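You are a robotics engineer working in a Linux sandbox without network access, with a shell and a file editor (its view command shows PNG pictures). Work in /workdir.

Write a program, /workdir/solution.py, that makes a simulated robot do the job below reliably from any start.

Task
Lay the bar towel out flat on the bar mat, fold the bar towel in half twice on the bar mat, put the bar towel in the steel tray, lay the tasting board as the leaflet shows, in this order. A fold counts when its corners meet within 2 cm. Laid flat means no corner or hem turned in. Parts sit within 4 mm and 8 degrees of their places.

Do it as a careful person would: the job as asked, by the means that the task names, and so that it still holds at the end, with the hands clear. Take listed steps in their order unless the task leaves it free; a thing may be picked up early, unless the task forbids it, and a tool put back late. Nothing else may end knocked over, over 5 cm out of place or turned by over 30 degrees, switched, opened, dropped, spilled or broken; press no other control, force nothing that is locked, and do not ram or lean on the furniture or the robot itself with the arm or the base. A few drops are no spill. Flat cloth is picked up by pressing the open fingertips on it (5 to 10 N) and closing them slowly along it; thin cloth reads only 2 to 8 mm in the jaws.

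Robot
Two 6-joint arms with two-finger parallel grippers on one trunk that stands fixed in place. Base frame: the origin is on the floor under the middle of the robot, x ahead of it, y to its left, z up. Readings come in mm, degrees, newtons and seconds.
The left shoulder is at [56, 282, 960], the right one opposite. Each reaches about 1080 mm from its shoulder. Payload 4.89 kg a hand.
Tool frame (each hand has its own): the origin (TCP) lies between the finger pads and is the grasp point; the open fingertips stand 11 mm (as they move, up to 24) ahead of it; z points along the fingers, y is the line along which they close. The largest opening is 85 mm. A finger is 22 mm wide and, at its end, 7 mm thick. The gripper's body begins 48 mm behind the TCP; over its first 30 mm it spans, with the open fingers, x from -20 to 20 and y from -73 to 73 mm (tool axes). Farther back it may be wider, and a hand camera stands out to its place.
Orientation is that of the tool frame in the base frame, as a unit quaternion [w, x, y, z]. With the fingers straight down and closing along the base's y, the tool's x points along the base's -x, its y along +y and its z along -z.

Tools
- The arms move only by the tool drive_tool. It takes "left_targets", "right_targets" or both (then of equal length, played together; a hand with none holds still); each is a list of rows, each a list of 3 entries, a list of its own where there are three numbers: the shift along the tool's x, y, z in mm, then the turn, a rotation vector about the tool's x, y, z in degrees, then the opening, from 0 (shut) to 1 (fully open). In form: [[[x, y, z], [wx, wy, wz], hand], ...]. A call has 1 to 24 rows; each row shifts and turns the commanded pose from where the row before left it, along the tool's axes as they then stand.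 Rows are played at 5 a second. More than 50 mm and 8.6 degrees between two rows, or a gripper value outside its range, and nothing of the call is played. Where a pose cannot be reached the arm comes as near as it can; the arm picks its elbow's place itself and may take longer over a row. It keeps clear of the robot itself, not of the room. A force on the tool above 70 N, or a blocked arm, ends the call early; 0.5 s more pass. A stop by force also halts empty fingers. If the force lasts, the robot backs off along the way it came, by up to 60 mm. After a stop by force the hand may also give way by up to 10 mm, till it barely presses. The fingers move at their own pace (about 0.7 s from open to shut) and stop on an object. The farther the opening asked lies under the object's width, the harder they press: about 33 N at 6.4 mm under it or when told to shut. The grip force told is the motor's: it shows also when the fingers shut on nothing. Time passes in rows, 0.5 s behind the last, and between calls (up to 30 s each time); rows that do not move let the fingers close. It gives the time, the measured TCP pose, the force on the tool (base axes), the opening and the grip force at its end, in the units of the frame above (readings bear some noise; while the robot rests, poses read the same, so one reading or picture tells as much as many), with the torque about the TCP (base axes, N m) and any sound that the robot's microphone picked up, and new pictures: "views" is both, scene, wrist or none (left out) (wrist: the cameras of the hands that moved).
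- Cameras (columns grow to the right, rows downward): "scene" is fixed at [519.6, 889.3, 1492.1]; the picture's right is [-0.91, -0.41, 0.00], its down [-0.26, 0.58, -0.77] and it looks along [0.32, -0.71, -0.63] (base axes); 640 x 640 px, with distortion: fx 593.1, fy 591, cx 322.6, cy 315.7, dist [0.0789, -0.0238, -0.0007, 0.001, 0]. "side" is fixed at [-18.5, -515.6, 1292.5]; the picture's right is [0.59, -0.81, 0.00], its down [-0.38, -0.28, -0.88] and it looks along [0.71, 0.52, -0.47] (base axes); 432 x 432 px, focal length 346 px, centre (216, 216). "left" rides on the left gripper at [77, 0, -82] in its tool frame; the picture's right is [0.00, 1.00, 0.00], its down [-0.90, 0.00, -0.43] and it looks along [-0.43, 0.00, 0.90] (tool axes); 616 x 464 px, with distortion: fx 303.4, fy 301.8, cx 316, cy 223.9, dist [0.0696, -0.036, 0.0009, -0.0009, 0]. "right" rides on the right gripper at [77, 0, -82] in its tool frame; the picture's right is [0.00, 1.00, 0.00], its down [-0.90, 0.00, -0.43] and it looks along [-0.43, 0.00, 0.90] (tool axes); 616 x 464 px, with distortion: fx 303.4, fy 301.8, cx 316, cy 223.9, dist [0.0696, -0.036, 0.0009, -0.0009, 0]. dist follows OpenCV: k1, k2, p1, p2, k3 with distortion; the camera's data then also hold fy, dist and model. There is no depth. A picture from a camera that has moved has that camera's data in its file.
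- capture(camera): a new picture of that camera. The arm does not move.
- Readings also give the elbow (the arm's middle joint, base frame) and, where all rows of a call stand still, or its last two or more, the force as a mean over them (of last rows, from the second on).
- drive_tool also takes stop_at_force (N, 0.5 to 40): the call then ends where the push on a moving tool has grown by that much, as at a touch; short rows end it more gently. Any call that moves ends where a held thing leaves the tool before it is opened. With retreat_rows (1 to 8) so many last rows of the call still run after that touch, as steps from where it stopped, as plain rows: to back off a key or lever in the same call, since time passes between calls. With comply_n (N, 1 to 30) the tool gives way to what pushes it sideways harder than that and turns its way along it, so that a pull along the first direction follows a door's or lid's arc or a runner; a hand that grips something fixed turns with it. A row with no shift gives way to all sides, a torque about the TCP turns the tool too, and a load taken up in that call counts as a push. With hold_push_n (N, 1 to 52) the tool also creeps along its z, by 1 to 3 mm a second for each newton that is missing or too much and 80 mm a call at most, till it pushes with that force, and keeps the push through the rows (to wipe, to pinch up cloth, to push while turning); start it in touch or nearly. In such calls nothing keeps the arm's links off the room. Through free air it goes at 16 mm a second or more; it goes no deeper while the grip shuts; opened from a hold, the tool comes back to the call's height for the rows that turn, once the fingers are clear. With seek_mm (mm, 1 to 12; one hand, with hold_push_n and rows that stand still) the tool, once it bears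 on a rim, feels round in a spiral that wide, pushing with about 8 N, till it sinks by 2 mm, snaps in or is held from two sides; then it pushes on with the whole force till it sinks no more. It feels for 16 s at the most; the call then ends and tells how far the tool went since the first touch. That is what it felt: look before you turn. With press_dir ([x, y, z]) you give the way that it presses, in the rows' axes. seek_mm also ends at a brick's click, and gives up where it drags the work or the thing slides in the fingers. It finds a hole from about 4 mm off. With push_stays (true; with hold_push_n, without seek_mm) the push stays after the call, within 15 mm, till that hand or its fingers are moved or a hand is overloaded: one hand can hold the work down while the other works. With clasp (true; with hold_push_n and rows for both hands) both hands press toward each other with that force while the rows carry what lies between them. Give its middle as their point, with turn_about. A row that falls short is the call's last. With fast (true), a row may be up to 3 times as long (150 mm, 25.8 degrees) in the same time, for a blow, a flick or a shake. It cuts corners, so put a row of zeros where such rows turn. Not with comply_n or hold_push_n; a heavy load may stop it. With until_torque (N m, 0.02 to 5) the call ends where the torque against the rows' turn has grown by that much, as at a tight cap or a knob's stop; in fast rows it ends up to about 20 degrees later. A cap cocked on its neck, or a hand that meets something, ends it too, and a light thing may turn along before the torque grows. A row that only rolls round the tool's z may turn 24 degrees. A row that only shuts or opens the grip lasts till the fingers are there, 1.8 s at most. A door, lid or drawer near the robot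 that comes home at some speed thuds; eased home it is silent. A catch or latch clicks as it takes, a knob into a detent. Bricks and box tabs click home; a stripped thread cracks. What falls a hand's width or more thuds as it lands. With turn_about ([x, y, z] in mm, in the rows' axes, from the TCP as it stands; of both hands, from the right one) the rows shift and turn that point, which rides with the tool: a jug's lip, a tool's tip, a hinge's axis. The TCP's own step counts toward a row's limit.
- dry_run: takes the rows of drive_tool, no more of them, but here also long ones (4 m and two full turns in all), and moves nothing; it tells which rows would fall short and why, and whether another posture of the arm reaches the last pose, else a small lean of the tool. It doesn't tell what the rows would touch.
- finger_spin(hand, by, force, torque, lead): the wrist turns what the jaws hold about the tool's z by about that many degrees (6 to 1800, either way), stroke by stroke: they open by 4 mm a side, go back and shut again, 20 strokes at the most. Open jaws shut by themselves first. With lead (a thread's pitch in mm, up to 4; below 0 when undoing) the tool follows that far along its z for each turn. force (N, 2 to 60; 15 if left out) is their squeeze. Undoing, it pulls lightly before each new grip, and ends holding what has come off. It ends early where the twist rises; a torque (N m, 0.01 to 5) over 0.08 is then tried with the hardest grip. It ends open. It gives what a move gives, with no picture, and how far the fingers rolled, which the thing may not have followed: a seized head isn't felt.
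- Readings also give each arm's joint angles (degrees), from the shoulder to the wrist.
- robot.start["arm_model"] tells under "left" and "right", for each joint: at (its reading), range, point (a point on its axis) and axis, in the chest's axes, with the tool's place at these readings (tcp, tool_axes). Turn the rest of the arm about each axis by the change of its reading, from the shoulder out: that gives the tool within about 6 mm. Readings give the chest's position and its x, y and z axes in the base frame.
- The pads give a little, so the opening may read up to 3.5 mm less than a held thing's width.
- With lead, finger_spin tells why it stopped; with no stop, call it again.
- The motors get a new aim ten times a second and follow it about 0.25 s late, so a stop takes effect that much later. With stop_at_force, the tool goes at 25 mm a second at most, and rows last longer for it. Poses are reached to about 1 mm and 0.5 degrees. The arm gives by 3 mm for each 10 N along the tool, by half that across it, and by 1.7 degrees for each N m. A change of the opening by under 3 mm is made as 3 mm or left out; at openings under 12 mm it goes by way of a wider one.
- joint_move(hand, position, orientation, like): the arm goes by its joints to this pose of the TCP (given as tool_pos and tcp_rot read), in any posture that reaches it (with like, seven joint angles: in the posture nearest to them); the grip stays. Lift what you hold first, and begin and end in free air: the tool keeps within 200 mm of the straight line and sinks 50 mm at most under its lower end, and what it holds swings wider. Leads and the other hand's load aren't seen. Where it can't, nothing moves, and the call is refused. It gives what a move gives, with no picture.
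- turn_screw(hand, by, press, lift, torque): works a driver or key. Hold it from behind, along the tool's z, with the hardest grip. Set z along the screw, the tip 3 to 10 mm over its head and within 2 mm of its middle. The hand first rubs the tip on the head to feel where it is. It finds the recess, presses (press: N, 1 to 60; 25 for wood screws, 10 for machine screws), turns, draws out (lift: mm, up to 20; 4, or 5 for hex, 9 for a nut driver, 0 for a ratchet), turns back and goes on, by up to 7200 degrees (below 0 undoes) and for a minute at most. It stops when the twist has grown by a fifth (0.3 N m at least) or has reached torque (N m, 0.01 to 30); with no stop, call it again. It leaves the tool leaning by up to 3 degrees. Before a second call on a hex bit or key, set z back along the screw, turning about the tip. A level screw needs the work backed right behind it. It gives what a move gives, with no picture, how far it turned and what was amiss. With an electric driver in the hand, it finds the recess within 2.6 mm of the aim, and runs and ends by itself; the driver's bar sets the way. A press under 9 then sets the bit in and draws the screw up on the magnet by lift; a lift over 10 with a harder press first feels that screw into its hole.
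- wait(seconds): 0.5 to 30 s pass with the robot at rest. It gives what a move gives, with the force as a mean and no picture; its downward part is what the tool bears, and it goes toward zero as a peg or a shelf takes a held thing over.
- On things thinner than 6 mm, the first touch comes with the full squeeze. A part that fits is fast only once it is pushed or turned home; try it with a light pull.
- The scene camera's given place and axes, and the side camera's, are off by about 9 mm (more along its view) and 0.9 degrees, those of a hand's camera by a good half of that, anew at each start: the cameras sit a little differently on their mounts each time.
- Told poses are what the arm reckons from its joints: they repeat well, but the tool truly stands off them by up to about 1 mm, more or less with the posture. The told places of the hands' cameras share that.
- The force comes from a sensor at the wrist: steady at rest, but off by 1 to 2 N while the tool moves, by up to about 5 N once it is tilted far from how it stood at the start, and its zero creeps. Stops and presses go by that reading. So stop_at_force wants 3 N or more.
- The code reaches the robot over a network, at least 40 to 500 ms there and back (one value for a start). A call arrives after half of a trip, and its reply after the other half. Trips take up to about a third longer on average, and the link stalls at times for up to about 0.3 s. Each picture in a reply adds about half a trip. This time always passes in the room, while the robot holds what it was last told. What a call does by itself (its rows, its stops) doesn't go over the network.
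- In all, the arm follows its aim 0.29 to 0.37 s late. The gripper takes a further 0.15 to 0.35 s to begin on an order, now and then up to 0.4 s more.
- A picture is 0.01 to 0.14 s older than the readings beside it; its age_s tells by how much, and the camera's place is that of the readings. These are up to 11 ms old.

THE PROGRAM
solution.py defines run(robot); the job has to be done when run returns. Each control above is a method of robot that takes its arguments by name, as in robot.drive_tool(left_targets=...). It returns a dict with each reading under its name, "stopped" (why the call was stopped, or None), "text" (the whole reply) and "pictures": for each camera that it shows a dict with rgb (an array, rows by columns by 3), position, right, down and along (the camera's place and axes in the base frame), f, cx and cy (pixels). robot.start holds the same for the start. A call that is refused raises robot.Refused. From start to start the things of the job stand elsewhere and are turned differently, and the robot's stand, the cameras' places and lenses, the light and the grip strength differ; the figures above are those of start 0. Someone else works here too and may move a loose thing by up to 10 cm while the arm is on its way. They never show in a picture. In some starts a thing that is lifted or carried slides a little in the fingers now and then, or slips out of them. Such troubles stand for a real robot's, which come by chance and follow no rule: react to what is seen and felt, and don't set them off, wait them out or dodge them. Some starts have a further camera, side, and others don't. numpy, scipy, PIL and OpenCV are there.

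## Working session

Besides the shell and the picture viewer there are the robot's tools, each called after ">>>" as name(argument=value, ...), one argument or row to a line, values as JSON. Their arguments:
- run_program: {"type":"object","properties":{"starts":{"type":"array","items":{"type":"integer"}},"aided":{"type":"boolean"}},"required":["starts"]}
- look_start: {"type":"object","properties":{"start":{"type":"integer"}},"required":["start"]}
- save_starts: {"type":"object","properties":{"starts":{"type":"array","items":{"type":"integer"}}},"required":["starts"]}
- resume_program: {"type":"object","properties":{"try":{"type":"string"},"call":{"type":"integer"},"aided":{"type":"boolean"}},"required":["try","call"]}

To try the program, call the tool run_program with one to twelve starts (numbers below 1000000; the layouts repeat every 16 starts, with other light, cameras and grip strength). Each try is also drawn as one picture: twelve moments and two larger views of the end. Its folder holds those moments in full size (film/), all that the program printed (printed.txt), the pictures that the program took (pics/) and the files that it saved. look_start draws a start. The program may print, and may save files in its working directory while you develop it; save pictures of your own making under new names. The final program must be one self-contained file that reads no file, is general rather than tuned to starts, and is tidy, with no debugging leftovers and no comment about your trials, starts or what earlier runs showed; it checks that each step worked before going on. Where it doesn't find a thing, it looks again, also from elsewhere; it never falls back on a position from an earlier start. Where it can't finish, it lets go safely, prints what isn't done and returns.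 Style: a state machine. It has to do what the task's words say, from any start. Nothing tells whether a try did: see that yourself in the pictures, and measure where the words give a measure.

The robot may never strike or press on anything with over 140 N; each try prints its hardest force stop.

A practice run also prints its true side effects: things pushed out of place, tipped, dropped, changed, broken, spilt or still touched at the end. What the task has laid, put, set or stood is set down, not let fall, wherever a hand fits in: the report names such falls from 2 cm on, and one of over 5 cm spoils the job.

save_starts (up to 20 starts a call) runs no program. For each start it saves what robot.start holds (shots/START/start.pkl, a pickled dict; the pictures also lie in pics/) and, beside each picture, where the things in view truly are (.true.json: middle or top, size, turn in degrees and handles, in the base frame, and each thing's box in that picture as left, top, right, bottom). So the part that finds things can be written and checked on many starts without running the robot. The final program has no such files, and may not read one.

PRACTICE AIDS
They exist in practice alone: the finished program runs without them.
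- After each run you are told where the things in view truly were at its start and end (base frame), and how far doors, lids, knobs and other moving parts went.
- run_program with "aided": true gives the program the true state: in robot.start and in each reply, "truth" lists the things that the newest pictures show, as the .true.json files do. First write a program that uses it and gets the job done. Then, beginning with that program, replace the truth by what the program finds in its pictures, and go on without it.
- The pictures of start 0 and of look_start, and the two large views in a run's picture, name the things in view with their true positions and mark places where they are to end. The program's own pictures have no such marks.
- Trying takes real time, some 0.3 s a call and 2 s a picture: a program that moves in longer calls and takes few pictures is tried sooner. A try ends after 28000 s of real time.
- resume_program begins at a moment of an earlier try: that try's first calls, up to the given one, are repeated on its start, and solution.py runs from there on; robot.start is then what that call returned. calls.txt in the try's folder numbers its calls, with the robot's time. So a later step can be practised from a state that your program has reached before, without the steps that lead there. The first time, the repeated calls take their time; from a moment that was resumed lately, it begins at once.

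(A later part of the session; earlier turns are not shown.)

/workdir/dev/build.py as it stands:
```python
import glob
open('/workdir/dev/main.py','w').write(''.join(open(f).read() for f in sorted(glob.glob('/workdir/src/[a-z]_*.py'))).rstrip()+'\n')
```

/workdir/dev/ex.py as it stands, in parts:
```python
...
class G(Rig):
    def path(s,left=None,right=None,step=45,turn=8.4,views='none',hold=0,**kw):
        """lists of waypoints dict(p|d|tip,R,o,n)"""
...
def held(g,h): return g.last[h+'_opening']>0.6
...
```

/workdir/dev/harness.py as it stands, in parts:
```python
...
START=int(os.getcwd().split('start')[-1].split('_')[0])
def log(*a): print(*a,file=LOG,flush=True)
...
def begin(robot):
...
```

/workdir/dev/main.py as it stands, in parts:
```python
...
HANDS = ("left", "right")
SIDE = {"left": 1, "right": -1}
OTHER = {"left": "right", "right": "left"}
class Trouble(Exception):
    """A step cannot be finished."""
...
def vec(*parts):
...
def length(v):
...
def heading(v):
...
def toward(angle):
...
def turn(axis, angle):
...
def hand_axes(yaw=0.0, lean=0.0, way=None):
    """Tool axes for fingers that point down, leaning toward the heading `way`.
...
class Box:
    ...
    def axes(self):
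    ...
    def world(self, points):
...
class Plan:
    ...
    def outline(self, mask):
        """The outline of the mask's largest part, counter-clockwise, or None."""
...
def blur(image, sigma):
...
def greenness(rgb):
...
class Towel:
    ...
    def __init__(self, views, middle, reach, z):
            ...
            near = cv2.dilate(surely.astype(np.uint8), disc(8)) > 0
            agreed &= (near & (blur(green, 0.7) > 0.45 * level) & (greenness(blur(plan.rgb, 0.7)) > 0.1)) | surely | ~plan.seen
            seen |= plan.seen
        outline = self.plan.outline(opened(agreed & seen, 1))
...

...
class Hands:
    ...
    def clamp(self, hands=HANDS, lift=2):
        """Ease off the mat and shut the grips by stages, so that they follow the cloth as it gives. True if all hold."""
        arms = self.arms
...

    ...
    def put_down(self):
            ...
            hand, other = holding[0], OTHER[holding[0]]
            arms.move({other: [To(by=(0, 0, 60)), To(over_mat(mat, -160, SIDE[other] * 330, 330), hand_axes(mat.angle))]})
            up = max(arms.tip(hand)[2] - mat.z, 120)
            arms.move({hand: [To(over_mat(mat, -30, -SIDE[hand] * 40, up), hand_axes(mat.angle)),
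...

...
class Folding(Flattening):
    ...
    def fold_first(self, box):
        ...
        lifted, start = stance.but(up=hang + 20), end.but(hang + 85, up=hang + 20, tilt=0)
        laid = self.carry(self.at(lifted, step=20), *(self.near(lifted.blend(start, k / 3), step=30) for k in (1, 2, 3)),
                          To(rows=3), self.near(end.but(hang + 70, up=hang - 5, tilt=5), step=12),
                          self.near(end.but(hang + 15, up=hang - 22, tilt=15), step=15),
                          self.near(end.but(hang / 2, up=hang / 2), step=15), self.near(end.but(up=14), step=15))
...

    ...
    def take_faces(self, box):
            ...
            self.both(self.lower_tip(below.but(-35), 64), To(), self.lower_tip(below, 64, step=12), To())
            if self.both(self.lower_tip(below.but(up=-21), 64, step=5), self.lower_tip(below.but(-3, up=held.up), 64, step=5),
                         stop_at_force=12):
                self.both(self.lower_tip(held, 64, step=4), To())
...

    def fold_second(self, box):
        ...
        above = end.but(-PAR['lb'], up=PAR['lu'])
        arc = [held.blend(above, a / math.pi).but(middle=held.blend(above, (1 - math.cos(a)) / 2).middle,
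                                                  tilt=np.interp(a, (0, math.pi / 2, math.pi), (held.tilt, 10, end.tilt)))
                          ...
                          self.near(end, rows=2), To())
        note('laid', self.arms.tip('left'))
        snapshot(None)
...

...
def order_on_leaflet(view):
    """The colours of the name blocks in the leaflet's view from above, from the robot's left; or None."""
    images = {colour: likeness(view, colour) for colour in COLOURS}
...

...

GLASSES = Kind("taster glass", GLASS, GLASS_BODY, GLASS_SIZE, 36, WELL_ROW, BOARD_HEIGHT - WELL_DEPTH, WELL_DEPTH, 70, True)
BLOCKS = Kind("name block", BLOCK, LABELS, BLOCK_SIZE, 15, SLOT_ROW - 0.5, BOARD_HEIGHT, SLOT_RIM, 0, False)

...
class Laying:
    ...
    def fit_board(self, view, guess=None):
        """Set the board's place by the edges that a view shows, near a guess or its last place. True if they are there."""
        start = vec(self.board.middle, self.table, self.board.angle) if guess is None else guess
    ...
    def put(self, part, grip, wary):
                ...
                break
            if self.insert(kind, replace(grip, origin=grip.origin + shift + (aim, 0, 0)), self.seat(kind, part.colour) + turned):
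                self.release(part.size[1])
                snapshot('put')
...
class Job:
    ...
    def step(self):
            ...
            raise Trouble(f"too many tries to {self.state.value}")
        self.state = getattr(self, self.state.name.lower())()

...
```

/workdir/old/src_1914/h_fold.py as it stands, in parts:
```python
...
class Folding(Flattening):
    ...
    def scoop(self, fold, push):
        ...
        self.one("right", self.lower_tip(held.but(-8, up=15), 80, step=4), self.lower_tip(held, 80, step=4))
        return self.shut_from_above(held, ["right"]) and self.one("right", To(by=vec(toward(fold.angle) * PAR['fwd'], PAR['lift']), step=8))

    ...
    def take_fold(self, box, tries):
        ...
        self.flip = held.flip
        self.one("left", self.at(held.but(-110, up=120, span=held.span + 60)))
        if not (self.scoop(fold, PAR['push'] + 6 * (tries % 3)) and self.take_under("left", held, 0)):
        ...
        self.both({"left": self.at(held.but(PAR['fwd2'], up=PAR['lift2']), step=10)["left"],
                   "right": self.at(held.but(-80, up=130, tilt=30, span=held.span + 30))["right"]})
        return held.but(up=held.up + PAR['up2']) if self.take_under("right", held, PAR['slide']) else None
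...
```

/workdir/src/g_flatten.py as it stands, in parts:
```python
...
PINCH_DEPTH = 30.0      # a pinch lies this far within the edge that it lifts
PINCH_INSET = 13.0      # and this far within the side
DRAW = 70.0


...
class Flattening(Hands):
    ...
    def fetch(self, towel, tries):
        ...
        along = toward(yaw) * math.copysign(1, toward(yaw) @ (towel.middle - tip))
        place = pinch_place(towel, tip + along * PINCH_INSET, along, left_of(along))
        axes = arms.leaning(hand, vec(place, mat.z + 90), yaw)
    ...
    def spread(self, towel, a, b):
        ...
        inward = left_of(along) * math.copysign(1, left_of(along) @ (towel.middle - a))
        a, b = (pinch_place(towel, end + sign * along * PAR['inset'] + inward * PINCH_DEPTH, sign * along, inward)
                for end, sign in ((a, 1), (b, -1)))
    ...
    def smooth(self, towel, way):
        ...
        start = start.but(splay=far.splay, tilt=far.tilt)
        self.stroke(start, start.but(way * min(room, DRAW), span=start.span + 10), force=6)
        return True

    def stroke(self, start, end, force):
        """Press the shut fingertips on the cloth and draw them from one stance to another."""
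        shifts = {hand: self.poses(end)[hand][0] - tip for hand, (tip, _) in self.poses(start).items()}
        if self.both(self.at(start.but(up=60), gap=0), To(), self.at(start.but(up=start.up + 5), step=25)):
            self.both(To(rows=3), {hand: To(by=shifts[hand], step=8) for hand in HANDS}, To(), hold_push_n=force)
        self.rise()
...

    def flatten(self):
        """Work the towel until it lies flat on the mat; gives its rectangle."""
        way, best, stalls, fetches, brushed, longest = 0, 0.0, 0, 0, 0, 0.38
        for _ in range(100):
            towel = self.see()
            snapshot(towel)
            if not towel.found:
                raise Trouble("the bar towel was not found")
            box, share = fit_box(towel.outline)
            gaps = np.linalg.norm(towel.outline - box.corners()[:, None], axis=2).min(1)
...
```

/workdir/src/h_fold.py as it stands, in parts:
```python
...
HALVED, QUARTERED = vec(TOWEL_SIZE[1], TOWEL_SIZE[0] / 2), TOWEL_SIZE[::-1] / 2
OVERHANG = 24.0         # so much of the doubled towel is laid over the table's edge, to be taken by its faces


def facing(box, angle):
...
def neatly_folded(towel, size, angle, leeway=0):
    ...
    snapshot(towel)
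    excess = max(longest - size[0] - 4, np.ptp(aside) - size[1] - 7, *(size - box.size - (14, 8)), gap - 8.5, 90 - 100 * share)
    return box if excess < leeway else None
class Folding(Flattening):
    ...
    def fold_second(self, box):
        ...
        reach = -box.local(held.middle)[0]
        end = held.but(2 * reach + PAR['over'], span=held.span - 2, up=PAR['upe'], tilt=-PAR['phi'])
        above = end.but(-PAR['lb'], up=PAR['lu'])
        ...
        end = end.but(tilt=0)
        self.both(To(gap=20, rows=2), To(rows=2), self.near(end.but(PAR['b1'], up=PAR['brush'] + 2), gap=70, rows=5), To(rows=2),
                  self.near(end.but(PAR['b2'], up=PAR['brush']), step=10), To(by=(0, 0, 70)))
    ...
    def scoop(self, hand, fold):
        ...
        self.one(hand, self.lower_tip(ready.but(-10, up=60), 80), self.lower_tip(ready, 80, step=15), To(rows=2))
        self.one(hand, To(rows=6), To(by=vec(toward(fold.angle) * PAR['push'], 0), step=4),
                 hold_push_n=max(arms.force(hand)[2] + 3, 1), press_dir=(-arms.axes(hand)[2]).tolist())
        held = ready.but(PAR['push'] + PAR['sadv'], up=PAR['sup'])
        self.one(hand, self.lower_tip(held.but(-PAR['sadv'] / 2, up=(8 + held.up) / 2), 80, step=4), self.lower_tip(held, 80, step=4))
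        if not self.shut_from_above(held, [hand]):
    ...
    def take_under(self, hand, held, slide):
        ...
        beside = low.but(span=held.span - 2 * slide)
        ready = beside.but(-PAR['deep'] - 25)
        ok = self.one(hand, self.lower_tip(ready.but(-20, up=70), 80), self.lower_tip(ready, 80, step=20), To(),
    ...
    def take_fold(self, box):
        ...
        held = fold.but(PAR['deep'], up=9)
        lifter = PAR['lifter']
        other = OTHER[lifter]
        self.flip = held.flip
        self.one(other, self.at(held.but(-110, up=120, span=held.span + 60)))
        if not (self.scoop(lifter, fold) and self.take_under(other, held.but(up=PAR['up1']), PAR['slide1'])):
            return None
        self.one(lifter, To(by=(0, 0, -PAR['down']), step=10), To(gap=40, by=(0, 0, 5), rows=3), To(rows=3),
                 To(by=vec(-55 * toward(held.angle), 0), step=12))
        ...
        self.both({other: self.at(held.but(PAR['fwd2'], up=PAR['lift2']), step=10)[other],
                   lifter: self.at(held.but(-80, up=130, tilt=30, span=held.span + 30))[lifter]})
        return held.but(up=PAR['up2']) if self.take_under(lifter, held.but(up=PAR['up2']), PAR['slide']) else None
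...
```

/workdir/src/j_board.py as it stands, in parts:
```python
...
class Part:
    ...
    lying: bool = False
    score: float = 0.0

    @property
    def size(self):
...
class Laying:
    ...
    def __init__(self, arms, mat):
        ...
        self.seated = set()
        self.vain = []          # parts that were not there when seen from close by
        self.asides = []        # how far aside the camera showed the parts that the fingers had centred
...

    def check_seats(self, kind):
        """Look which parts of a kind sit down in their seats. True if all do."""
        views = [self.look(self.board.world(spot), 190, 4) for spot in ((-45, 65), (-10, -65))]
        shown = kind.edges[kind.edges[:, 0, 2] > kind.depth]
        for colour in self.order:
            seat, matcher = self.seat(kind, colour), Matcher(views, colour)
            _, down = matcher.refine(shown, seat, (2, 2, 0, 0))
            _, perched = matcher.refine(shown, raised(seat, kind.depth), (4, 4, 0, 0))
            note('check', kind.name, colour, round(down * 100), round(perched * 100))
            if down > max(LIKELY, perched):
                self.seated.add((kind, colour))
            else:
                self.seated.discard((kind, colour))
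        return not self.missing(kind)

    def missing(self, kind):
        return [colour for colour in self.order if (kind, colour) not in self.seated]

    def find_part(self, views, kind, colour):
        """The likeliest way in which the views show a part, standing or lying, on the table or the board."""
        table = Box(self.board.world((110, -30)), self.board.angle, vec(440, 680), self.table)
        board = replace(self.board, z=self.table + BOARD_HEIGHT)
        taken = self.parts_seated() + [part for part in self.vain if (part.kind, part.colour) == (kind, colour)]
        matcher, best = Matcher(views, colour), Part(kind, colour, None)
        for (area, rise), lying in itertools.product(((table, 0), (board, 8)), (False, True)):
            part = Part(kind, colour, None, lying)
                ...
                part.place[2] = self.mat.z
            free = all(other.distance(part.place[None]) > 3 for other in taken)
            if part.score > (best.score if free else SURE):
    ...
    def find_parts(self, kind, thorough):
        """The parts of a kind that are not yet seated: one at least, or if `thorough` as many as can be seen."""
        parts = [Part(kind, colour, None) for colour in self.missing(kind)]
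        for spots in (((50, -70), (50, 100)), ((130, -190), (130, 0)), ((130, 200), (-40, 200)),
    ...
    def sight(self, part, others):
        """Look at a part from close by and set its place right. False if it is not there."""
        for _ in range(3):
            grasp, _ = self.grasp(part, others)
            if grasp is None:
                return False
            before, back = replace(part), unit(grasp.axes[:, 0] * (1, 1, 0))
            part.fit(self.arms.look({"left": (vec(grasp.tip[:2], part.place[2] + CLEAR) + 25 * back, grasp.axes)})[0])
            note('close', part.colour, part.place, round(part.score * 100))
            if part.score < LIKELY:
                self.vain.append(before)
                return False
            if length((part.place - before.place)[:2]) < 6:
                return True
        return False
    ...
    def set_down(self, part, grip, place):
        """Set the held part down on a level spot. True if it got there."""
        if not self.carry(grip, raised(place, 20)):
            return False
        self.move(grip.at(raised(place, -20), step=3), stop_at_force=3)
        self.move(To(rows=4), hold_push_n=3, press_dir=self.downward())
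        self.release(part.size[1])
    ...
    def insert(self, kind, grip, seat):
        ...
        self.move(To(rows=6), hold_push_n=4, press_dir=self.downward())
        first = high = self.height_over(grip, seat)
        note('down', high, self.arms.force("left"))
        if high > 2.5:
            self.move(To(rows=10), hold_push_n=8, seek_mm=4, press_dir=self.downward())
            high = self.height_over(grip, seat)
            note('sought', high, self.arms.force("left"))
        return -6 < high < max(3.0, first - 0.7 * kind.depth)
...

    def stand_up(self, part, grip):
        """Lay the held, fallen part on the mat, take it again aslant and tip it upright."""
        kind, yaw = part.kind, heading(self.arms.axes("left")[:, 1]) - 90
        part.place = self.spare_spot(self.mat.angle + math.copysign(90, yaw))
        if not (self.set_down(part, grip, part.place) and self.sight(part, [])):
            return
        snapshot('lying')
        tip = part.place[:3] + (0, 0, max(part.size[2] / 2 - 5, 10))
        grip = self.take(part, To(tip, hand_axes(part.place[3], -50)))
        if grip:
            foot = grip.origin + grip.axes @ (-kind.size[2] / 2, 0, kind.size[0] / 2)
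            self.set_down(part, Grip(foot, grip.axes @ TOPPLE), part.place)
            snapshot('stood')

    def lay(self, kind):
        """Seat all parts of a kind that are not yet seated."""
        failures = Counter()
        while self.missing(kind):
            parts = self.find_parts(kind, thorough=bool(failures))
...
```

```bash
cd /workdir; cp -r src old/src_2310; cat > /tmp/ed.py <<'E'
import re
def sub(f,a,b,n=1):
    s=open('/workdir/src/'+f).read(); assert s.count(a)>=1,(f,a); assert n==0 or s.count(a)==n,(f,a,s.count(a)); open('/workdir/src/'+f,'w').write(s.replace(a,b))
# --- PAR
s=open('/workdir/src/f_towel_work.py').read()
s=re.sub(r"PAR = dict\(.*?lift2=34\)\n","",s,flags=re.S); open('/workdir/src/f_towel_work.py','w').write(s)
sub('g_flatten.py','PINCH_INSET = 13.0      # and this far within the side\nDRAW = 70.0\n','PINCH_INSET = 24.0      # and this far within the side\nDRAW = 70.0             # the towel is drawn this far to bring its hem out\nMOST_TIME = 5400.0      # seconds after which the towel is given up\n')
sub('g_flatten.py','tip + along * PINCH_INSET,','tip + 13 * along,')
sub('g_flatten.py',"PAR['inset']",'PINCH_INSET')
sub('g_flatten.py',"To(), hold_push_n=force)","To(),\n                      hold_push_n=6, stop_at_force=25)")
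sub('g_flatten.py',", span=start.span + 10), force=6)",", span=start.span + 10))")
sub('g_flatten.py',"def stroke(self, start, end, force):","def stroke(self, start, end):")
sub('g_flatten.py',"self.at(start.but(up=start.up + 5), step=25)","self.at(start.but(up=5), step=25)")
sub('g_flatten.py','''        for _ in range(100):
            towel = self.see()
            snapshot(towel)
            if not towel.found:
                raise Trouble("the bar towel was not found")
''','''        while self.arms.reply["time"] < MOST_TIME:
            towel = self.find_towel()
            snapshot(towel)
''')
sub('g_flatten.py','''    def flatten(self):''','''    def find_towel(self):
        """The towel as seen from above the mat or, failing that, from either side of it."""
        towel = self.see()
        for hand in HANDS:
            if not towel.found:
                towel = self.see_closely(hand, self.mat.world((0, SIDE[hand] * 380)))
        if not towel.found:
            raise Trouble("the bar towel was not found")
        return towel

    def flatten(self):''')
f='h_fold.py'
for k,v in dict(in1=40,gap1=31,pleat=14,inf=40,upf=5,tiltf=72,upe=14,phi=22,lb=14,lu=28,arch=0.8,b1=20,b2=65,sspan=32,stilt=58,sup=22,fwd=32,lift=58,ins=44,splay=(15,7),up1=16,up2=20,slide1=16,slide=30,down=5,fwd2=4,lift2=34,less=2,tilt5=45,rgap=36,rb=45,ru=35).items():
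    sub(f,f"PAR['{k}']",str(v),0)
sub(f,"2 * reach + PAR['over']","2 * reach - 4")
sub(f,"up=PAR['brush'] + 2","up=14"); sub(f,"up=PAR['brush']","up=12")
sub(f,"PAR['deep']","BITE",0)
sub(f,"toward(fold.angle) * PAR['push']","24 * toward(fold.angle)")
sub(f,"PAR['push'] + PAR['sadv']","38"); sub(f,"held.but(-PAR['sadv'] / 2, up=(8 + held.up) / 2)","held.but(-7, up=15)")
sub(f,"        lifter = PAR['lifter']\n        other = OTHER[lifter]\n","")
sub(f,"self.one(other, self.at(held.but(-110",'self.one("left", self.at(held.but(-110')
sub(f,"self.scoop(lifter, fold) and self.take_under(other,",'self.scoop("right", fold) and self.take_under("left",')
sub(f,"self.one(lifter, To(by",'self.one("right", To(by')
sub(f,"{other: self.at(held.but(4, up=34), step=10)[other],",'{"left": self.at(held.but(4, up=34), step=10)["left"],')
sub(f,"lifter: self.at(held.but(-80, up=130, tilt=30, span=held.span + 30))[lifter]",'"right": self.at(held.but(-80, up=130, tilt=30, span=held.span + 30))["right"]')
sub(f,"        return held.but(up=20) if self.take_under(lifter, held.but(up=20), 30) else None",'        held = held.but(up=20)\n        return held if self.take_under("right", held, 30) else None')
sub(f,"to be taken by its faces\n","to be taken by its faces\nBITE = 56.0             # the fingers reach this far into the twice folded towel\n")
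sub(f,"    excess = max(longest - size[0] - 4, np.ptp(aside) - size[1] - 7, *(size - box.size - (14, 8)), gap - 8.5, 90 - 100 * share)",
"    excess = max(longest - size[0] - 4.5, longest - box.size[0] - 9, np.ptp(aside) - size[1] - 7,\n                 *(size - box.size - (14, 8)), gap - 8.5, 85 - 100 * share)")
# --- board
f='j_board.py'
sub(f,"    score: float = 0.0\n","    score: float = 0.0\n    known: bool = False  # whether the hand itself has just set it there\n")
sub(f,"        self.vain = []  ","        self.set_aside = {}     # by colour, the parts that the hand has set down on the way\n        self.vain = []  ")
a=open('/workdir/src/'+f).read(); i=a.index('    def check_seats'); j=a.index('    def missing')
a=a[:i]+'''    def check_seats(self, kind):
        """Look which parts of a kind sit down in their seats. True if all do.

        Glare can hide a part that was felt to go in. That one counts unless it shows on the rim or somewhere else.
        """
        views = [self.look(self.board.world(spot), 190, 4) for spot in ((-45, 65), (-10, -65))]
        self.fit_board(views[1])
        shown = kind.edges[kind.edges[:, 0, 2] > kind.depth]
        hidden = set()
        for colour in self.order:
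            seat, matcher = self.seat(kind, colour), Matcher(views, colour)
            _, down = matcher.refine(shown, seat, (2, 2, 0, 0))
            _, perched = matcher.refine(shown, raised(seat, kind.depth), (4, 4, 0, 0))
            note('check', kind.name, colour, round(down * 100), round(perched * 100))
            if down <= max(LIKELY, perched):
                self.seated.remove((kind, colour))
                if perched < LIKELY:
                    hidden.add((kind, colour))
        if hidden:
            strays = {(kind, part.colour) for part in self.find_parts(kind, thorough=True)
                      if part.score > SURE and length((part.place - self.seat(kind, part.colour))[:2]) > 4}
            self.seated |= hidden - strays
        return not self.missing(kind)

'''+a[j:]
open('/workdir/src/'+f,'w').write(a)
sub(f,"other.distance(part.place[None]) > 3 for","other.distance(part.place[None]) > 15 for")
sub(f,"parts = [Part(kind, colour, None) for colour in self.missing(kind)]","parts = [self.set_aside.get(colour, Part(kind, colour, None)) for colour in self.missing(kind)]")
sub(f,'''        """Look at a part from close by and set its place right. False if it is not there."""
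''','''        """Look at a part from close by and set its place right. False if it is not there.

        One that the hand has just set down may show faintly, as the black block does on the mat.
        """
        self.set_aside.pop(part.colour, None)
''')
sub(f,'''            if part.score < LIKELY:
                self.vain.append(before)
                return False
''','''            if part.score < LIKELY:
                self.vain.append(before)
                part.place = before.place
                return part.known and part.score > FAINT / 2
''')
sub(f,'''        """Set the held part down on a level spot. True if it got there."""
        if not self.carry(grip, raised(place, 20)):
            return False
''','''        """Set the held part down on a level spot. True if it got there."""
        if not self.carry(grip, raised(place, 20)):
            return False
        self.set_aside[part.colour] = replace(part, place=place, score=1.0, known=True)
''')
sub(f,'''        first = high = self.height_over(grip, seat)
        note('down', high, self.arms.force("left"))
        if high > 2.5:
            self.move(To(rows=10), hold_push_n=8, seek_mm=4, press_dir=self.downward())
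''','''        first = high = self.height_over(grip, seat)
        note('down', high, self.arms.force("left"))
        if high > 2.5:
            seek = {"seek_mm": 4} if high > kind.depth - 4 else {}
            self.move(To(rows=10), hold_push_n=8, press_dir=self.downward(), **seek)
''')
a=open('/workdir/src/'+f).read(); i=a.index('    def stand_up'); j=a.index('    def lay')
a=a[:i]+'''    def stand_up(self, part, grip):
        """Lay the held, fallen part on the mat, take it again aslant and tip it upright."""
        kind, yaw = part.kind, heading(self.arms.axes("left")[:, 1]) - 90
        spot = self.spare_spot(self.mat.angle + math.copysign(90, yaw))
        if not self.set_down(part, grip, spot):
            return
        part = replace(part, place=spot + (0, 0, 0, part.place[3] - yaw), known=True)
        if not self.sight(part, []):
            return
        snapshot('lying')
        tip = part.place[:3] + (0, 0, max(part.size[2] / 2 - 5, 10))
        grip = self.take(part, To(tip, hand_axes(part.place[3], -50)))
        if grip:
            foot = grip.origin + grip.axes @ (-kind.size[2] / 2, 0, kind.size[0] / 2)
            self.set_down(replace(part, lying=False), Grip(foot, grip.axes @ TOPPLE), part.place)
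            snapshot('stood')

'''+a[j:]
open('/workdir/src/'+f,'w').write(a)
E
python3 /tmp/ed.py && python3 dev/build.py && grep -n "PAR" src/*.py; python3 -c "import sys; sys.path.insert(0,'dev'); import main"; awk 'length>120 {print FILENAME": "FNR": "length}' src/*.py
```

```text
src/d_towel_sight.py: 28: 127
src/f_towel_work.py: 87: 121
src/f_towel_work.py: 126: 122
src/h_fold.py: 23: 139
src/h_fold.py: 61: 121
src/h_fold.py: 90: 126
src/h_fold.py: 115: 122
src/j_board.py: 22: 124
src/j_board.py: 113: 123
src/j_board.py: 343: 129
```

```bash
cd /workdir; grep -l "Laying\|laying" runs/0[3-5]*/solution.py | sed 's/_start.*//' | sort | uniq -c; f=$(grep -l "Laying\|laying" runs/0[3-5]*/solution.py | tail -1); cat $f; cat dev/bsum.py
```

```text
     12 runs/043
     12 runs/044
import sys
sys.path.insert(0,'/workdir/dev')
from harness import *
def run(robot):
    spy=begin(robot); arms=Arms(spy); rnd=random.Random(START)
    mat=survey(arms)
    pickle.dump((mat,arms.mounts,arms.balance),open('cal.pkl','wb'))
    w=Laying(arms,mat); cur=[None]; sight=w.sight; carry=w.carry; put=w.put; puts=[0]
    drops={rnd.randrange(1,5),rnd.randrange(6,10)} if START%4 else set()
    def tr(n):
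        o=spy.truth.get(n); return o and (o['centre'],o['yaw'],o['tilt'])
    def sight2(part,others):
        cur[0]=f'{part.colour} {part.kind.name}'; v=sight(part,others); log('   true',cur[0],tr(cur[0])); return v
    def put2(part,grip,wary):
        puts[0]+=1
        if time.time()-T0>1300: raise Trouble('time')
        if puts[0] not in drops: return put(part,grip,wary)
        f=rnd.uniform(0,1); tip=arms.tip('left')+(0,0,90); goal=grip.at(vec(w.seat(part.kind,part.colour)[:2],w.table+CLEAR,part.kind.yaw))
        w.move(To(tip),To(tip+f*(goal.tip-tip),gap=60)); w.move(To(gap=85),To(rows=6),look=True); log('DROPPED',round(f,2),tr(cur[0])); w.release(65); return False
    w.sight=sight2; w.put=put2
    def sn(t):
        if t not in ('hover','lying'): spy.capture(camera='left')
        log('  ',t,tr(cur[0]),'tip',arms.tip('left').round(1).tolist())
    main.snapshot=sn
    try:
        arms.move({'right':To(over_mat(mat,-200,-330,300),hand_axes(mat.angle))})
        w.find_board(); w.read_leaflet()
        for k in range(2):
            w.lay(GLASSES); log('CHECK',w.check_seats([GLASSES]))
            if w.missing(GLASSES): continue
            w.lay(BLOCKS); ok=w.check_seats([GLASSES,BLOCKS]); log('CHECK',ok)
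            if ok: break
    except Trouble as e: log('TROUBLE',e)
    except Exception: log(traceback.format_exc())
    for n in spy.truth:
        if 'glass' in n or 'block' in n or 'board' in n: log('FINAL',n,tr(n) if 'centre' in spy.truth[n] else spy.truth[n])
    log('END',spy.t,time.time()-T0)
import sys,glob,re
for d in sorted(glob.glob(f'/workdir/runs/{sys.argv[1]}_*'),key=lambda d:int(d.split('start')[-1].split('_')[0])):
    if len(sys.argv)>2 and d.split('start')[-1] not in sys.argv[2:]: continue
    out=[]; last={}
    for l in open(d+'/log.txt'):
        l=re.sub(r' o [\d.]+ [\d.]+$','',l.strip()); l=re.sub(r'^\d+s #\d+ ','',l); w=l.split()
        if not w: continue
        if w[0]=='found': last.setdefault(w[3]+w[2],[]).append(w[-1])
        elif w[0]=='TAKE': out.append(f"\n   {w[1][:3]}{w[3][0].upper()} f{'/'.join(last.get(w[1]+w[3],[])[-4:])}"); last={}
        elif w[0]=='close': out.append('c'+w[-1])
        elif w[0]=='gripped' and w[1]!='True': out.append('NOREACH')
        elif w[0]=='in': out.append('h'+''.join(w[2:-1])+w[-1])
        elif w[0]=='board': out.append('b'+w[-1])
        elif w[0] in('down','sought'): out.append(w[0][0]+w[1])
        elif w[0] in('PUT','SLIP'): out.append(w[0])
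        elif w[0]=='ends': out.append(l)
        elif w[0] in('DROPPED','lying','stood'): out.append(l.split(' tip')[0].replace('.0',''))
        elif w[0]=='put': out.append(l.split(' tip')[0].replace('.0','')[3:])
        elif w[0]=='check': out.append(f"{w[3][:3]}{w[2][0]}{' '.join(w[4:7])}")
        elif w[0] in('CHECK','TROUBLE','END','Traceback'): out.append('\n   '+l)
    print(d.split('start')[-1],' '.join(out))
```

```bash
cd /workdir; cat > /tmp/ed2.py <<'E'
exec(open('/tmp/ed.py').read().split('# --- PAR')[0])
sub('d_towel_sight.py','''            agreed &= (near & (blur(green, 0.7) > 0.45 * level) & (greenness(blur(plan.rgb, 0.7)) > 0.1)) | surely | ~plan.seen
''','''            fringe = near & (blur(green, 0.7) > 0.45 * level) & (greenness(blur(plan.rgb, 0.7)) > 0.1)
            agreed &= surely | fringe | ~plan.seen
''')
sub('f_towel_work.py','''"""Ease off the mat and shut the grips by stages, so that they follow the cloth as it gives. True if all hold."""''','''"""Ease off the mat and shut the grips by stages, to follow the cloth as it gives. True if all hold."""''')
sub('f_towel_work.py','''            arms.move({other: [To(by=(0, 0, 60)), To(over_mat(mat, -160, SIDE[other] * 330, 330), hand_axes(mat.angle))]})
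''','''            arms.move({other: To(by=(0, 0, 60))})
            self.park(other)
''')
sub('h_fold.py','''        laid = self.carry(self.at(lifted, step=20), *(self.near(lifted.blend(start, k / 3), step=30) for k in (1, 2, 3)),
                          To(rows=3), self.near''','''        laid = self.carry(self.at(lifted, step=20),
                          *(self.near(lifted.blend(start, k / 3), step=30) for k in (1, 2, 3)), To(rows=3),
                          self.near''')
sub('h_fold.py','''            if self.both(self.lower_tip(below.but(up=-21), 64, step=5), self.lower_tip(below.but(-3, up=held.up), 64, step=5),
                         stop_at_force=12):''','''            if self.both(self.lower_tip(below.but(up=-21), 64, step=5),
                         self.lower_tip(below.but(-3, up=held.up), 64, step=5), stop_at_force=12):''')
a=open('/workdir/src/h_fold.py').read(); i=a.index('        arc = [held.blend(above'); j=a.index("        note('laid'")
a=a[:i]+'''        arc = []
        for angle in np.radians(np.arange(22.5, 181, 22.5)):
            stance = held.blend(above, angle / math.pi)
            arc.append(stance.but(middle=held.blend(above, (1 - math.cos(angle)) / 2).middle,
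                                  up=stance.up + 0.8 * reach * math.sin(angle),
                                  tilt=np.interp(angle, (0, math.pi / 2, math.pi), (held.tilt, 10, end.tilt))))
        laid = self.carry(*(self.near(stance, step=15) for stance in arc), self.near(end.but(-5, up=21), rows=2),
                          self.near(end, rows=2), To())
'''+a[j:]
open('/workdir/src/h_fold.py','w').write(a)
sub('j_board.py','''GLASSES = Kind("taster glass", GLASS, GLASS_BODY, GLASS_SIZE, 36, WELL_ROW, BOARD_HEIGHT - WELL_DEPTH, WELL_DEPTH, 70, True)
BLOCKS = Kind("name block", BLOCK, LABELS, BLOCK_SIZE, 15, SLOT_ROW - 0.5, BOARD_HEIGHT, SLOT_RIM, 0, False)''','''GLASSES = Kind("taster glass", GLASS, GLASS_BODY, GLASS_SIZE, grip=36, row=WELL_ROW,
               floor=BOARD_HEIGHT - WELL_DEPTH, depth=WELL_DEPTH, yaw=70, round=True)
BLOCKS = Kind("name block", BLOCK, LABELS, BLOCK_SIZE, grip=15, row=SLOT_ROW - 0.5,
              floor=BOARD_HEIGHT, depth=SLOT_RIM, yaw=0, round=False)''')
sub('j_board.py','''"""Set the board's place by the edges that a view shows, near a guess or its last place. True if they are there."""''','''"""Set the board's place by the edges that a view shows near a guess or its last place. True if it does."""''')
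sub('j_board.py','''            if self.insert(kind, replace(grip, origin=grip.origin + shift + (aim, 0, 0)), self.seat(kind, part.colour) + turned):
''','''            seen = replace(grip, origin=grip.origin + shift + (aim, 0, 0))
            if self.insert(kind, seen, self.seat(kind, part.colour) + turned):
''')
sub('k_job.py','''        self.state = getattr(self, self.state.name.lower())()''','''        print(f"{self.arms.reply['time']:.0f} s: {self.state.value}")
        self.state = getattr(self, self.state.name.lower())()''')
E
python3 /tmp/ed2.py; cat > dev/build.py <<'E'
import glob,re
s=''.join(open(f).read() for f in sorted(glob.glob('/workdir/src/[a-y]_*.py'))).rstrip()+'\n'
open('/workdir/dev/main.py','w').write(s+open('/workdir/src/z_dev.py').read())
open('/workdir/dev/final.py','w').write(re.sub(r"^ +(note|snapshot)\(.*\n","",s,flags=re.M))
E
python3 dev/build.py; awk 'length>120 {print FILENAME": "FNR": "length}' dev/final.py; python3 -m pyflakes dev/final.py 2>&1 | head; python3 -c "import sys; sys.path.insert(0,'dev'); import final"; wc dev/final.py
cat > solution.py <<'E'
import sys
sys.path.insert(0,'/workdir/dev')
from harness import *
def run(robot):
    spy=begin(robot); job=Job(spy); arms=job.arms; rnd=random.Random(START)
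    job.step(); c=job.cloth; mat=c.mat; w=job.laying
    pickle.dump((mat,arms.mounts,arms.balance),open('cal.pkl','wb'))
    cur=[None]; sight=w.sight; put=w.put; puts=[0]; done=set()
    def tr(n):
        o=spy.truth.get(n); return o and (o['centre'],o['yaw'],o['tilt'])
    def sight2(part,others):
        cur[0]=f'{part.colour} {part.kind.name}'; v=sight(part,others); log('   true',cur[0],tr(cur[0])); return v
    drops={'black name block',rnd.choice(COLOURS)+rnd.choice([' taster glass',' name block'])} if START%4 else set()
    def put2(part,grip,wary):
        if time.time()-T0>1000: raise Trouble('time')
        if cur[0] not in drops or cur[0] in done: return put(part,grip,wary)
        done.add(cur[0])
        f=rnd.uniform(0,1); tip=arms.tip('left')+(0,0,90); goal=grip.at(vec(w.seat(part.kind,part.colour)[:2],w.table+CLEAR,part.kind.yaw))
        w.move(To(tip),To(tip+f*(goal.tip-tip),turn((0,1,0),rnd.choice([-25,25]))@arms.axes('left'))); w.move(To(gap=85),To(rows=6),look=True); log('DROPPED',round(f,2),tr(cur[0])); w.release(65); return False
    w.sight=sight2; w.put=put2
    def sn(t):
        if not isinstance(t,str): return
        if t not in ('hover','lying'): spy.capture(camera='left')
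        log('  ',t,tr(cur[0]),'tip',arms.tip('left').round(1).tolist())
    main.snapshot=sn
    try:
        t=c.find_towel()
        s=Stance(mat.world((-160,0)),mat.angle,300); c.stroke(s,s.but(20))
        if t.outline[:,1].max()>-20 and t.outline[:,1].min()<260:
            h='left' if t.middle[1]>0 else 'right'; c.park(OTHER[h])
            p=t.plan.points[np.unravel_index(t.depth.argmax(),t.depth.shape)]; ax=arms.leaning(h,vec(p,mat.z+90))
            arms.move({h:[To(vec(p,mat.z+90),ax,50),To(vec(p,mat.z+25))]}); arms.move({h:[To(rows=8),To(gap=14,rows=5)]},hold_push_n=7); c.clamp([h])
            arms.move({h:[To(by=(0,0,200)),To(vec(800,-170,1000),hand_axes(0,10)),To(vec(800,-200,790),step=20)]}); c.let_go([h])
            arms.move({h:To(*c.lookout(h))})
        job.state=State.LEAFLET
        while job.state is not State.DONE:
            log('STATE',job.state.name); job.step()
    except Trouble as e: log('TROUBLE',e)
    except Exception: log(traceback.format_exc())
    job.clear_hands()
    for n in spy.truth:
        if 'glass' in n or 'block' in n or 'board' in n: log('FINAL',n,tr(n) if 'centre' in spy.truth[n] else spy.truth[n])
    log('END',spy.t,time.time()-T0)
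E
```

```text
python3.13: No module named pyflakes
 1861 10980 92294 dev/final.py
```

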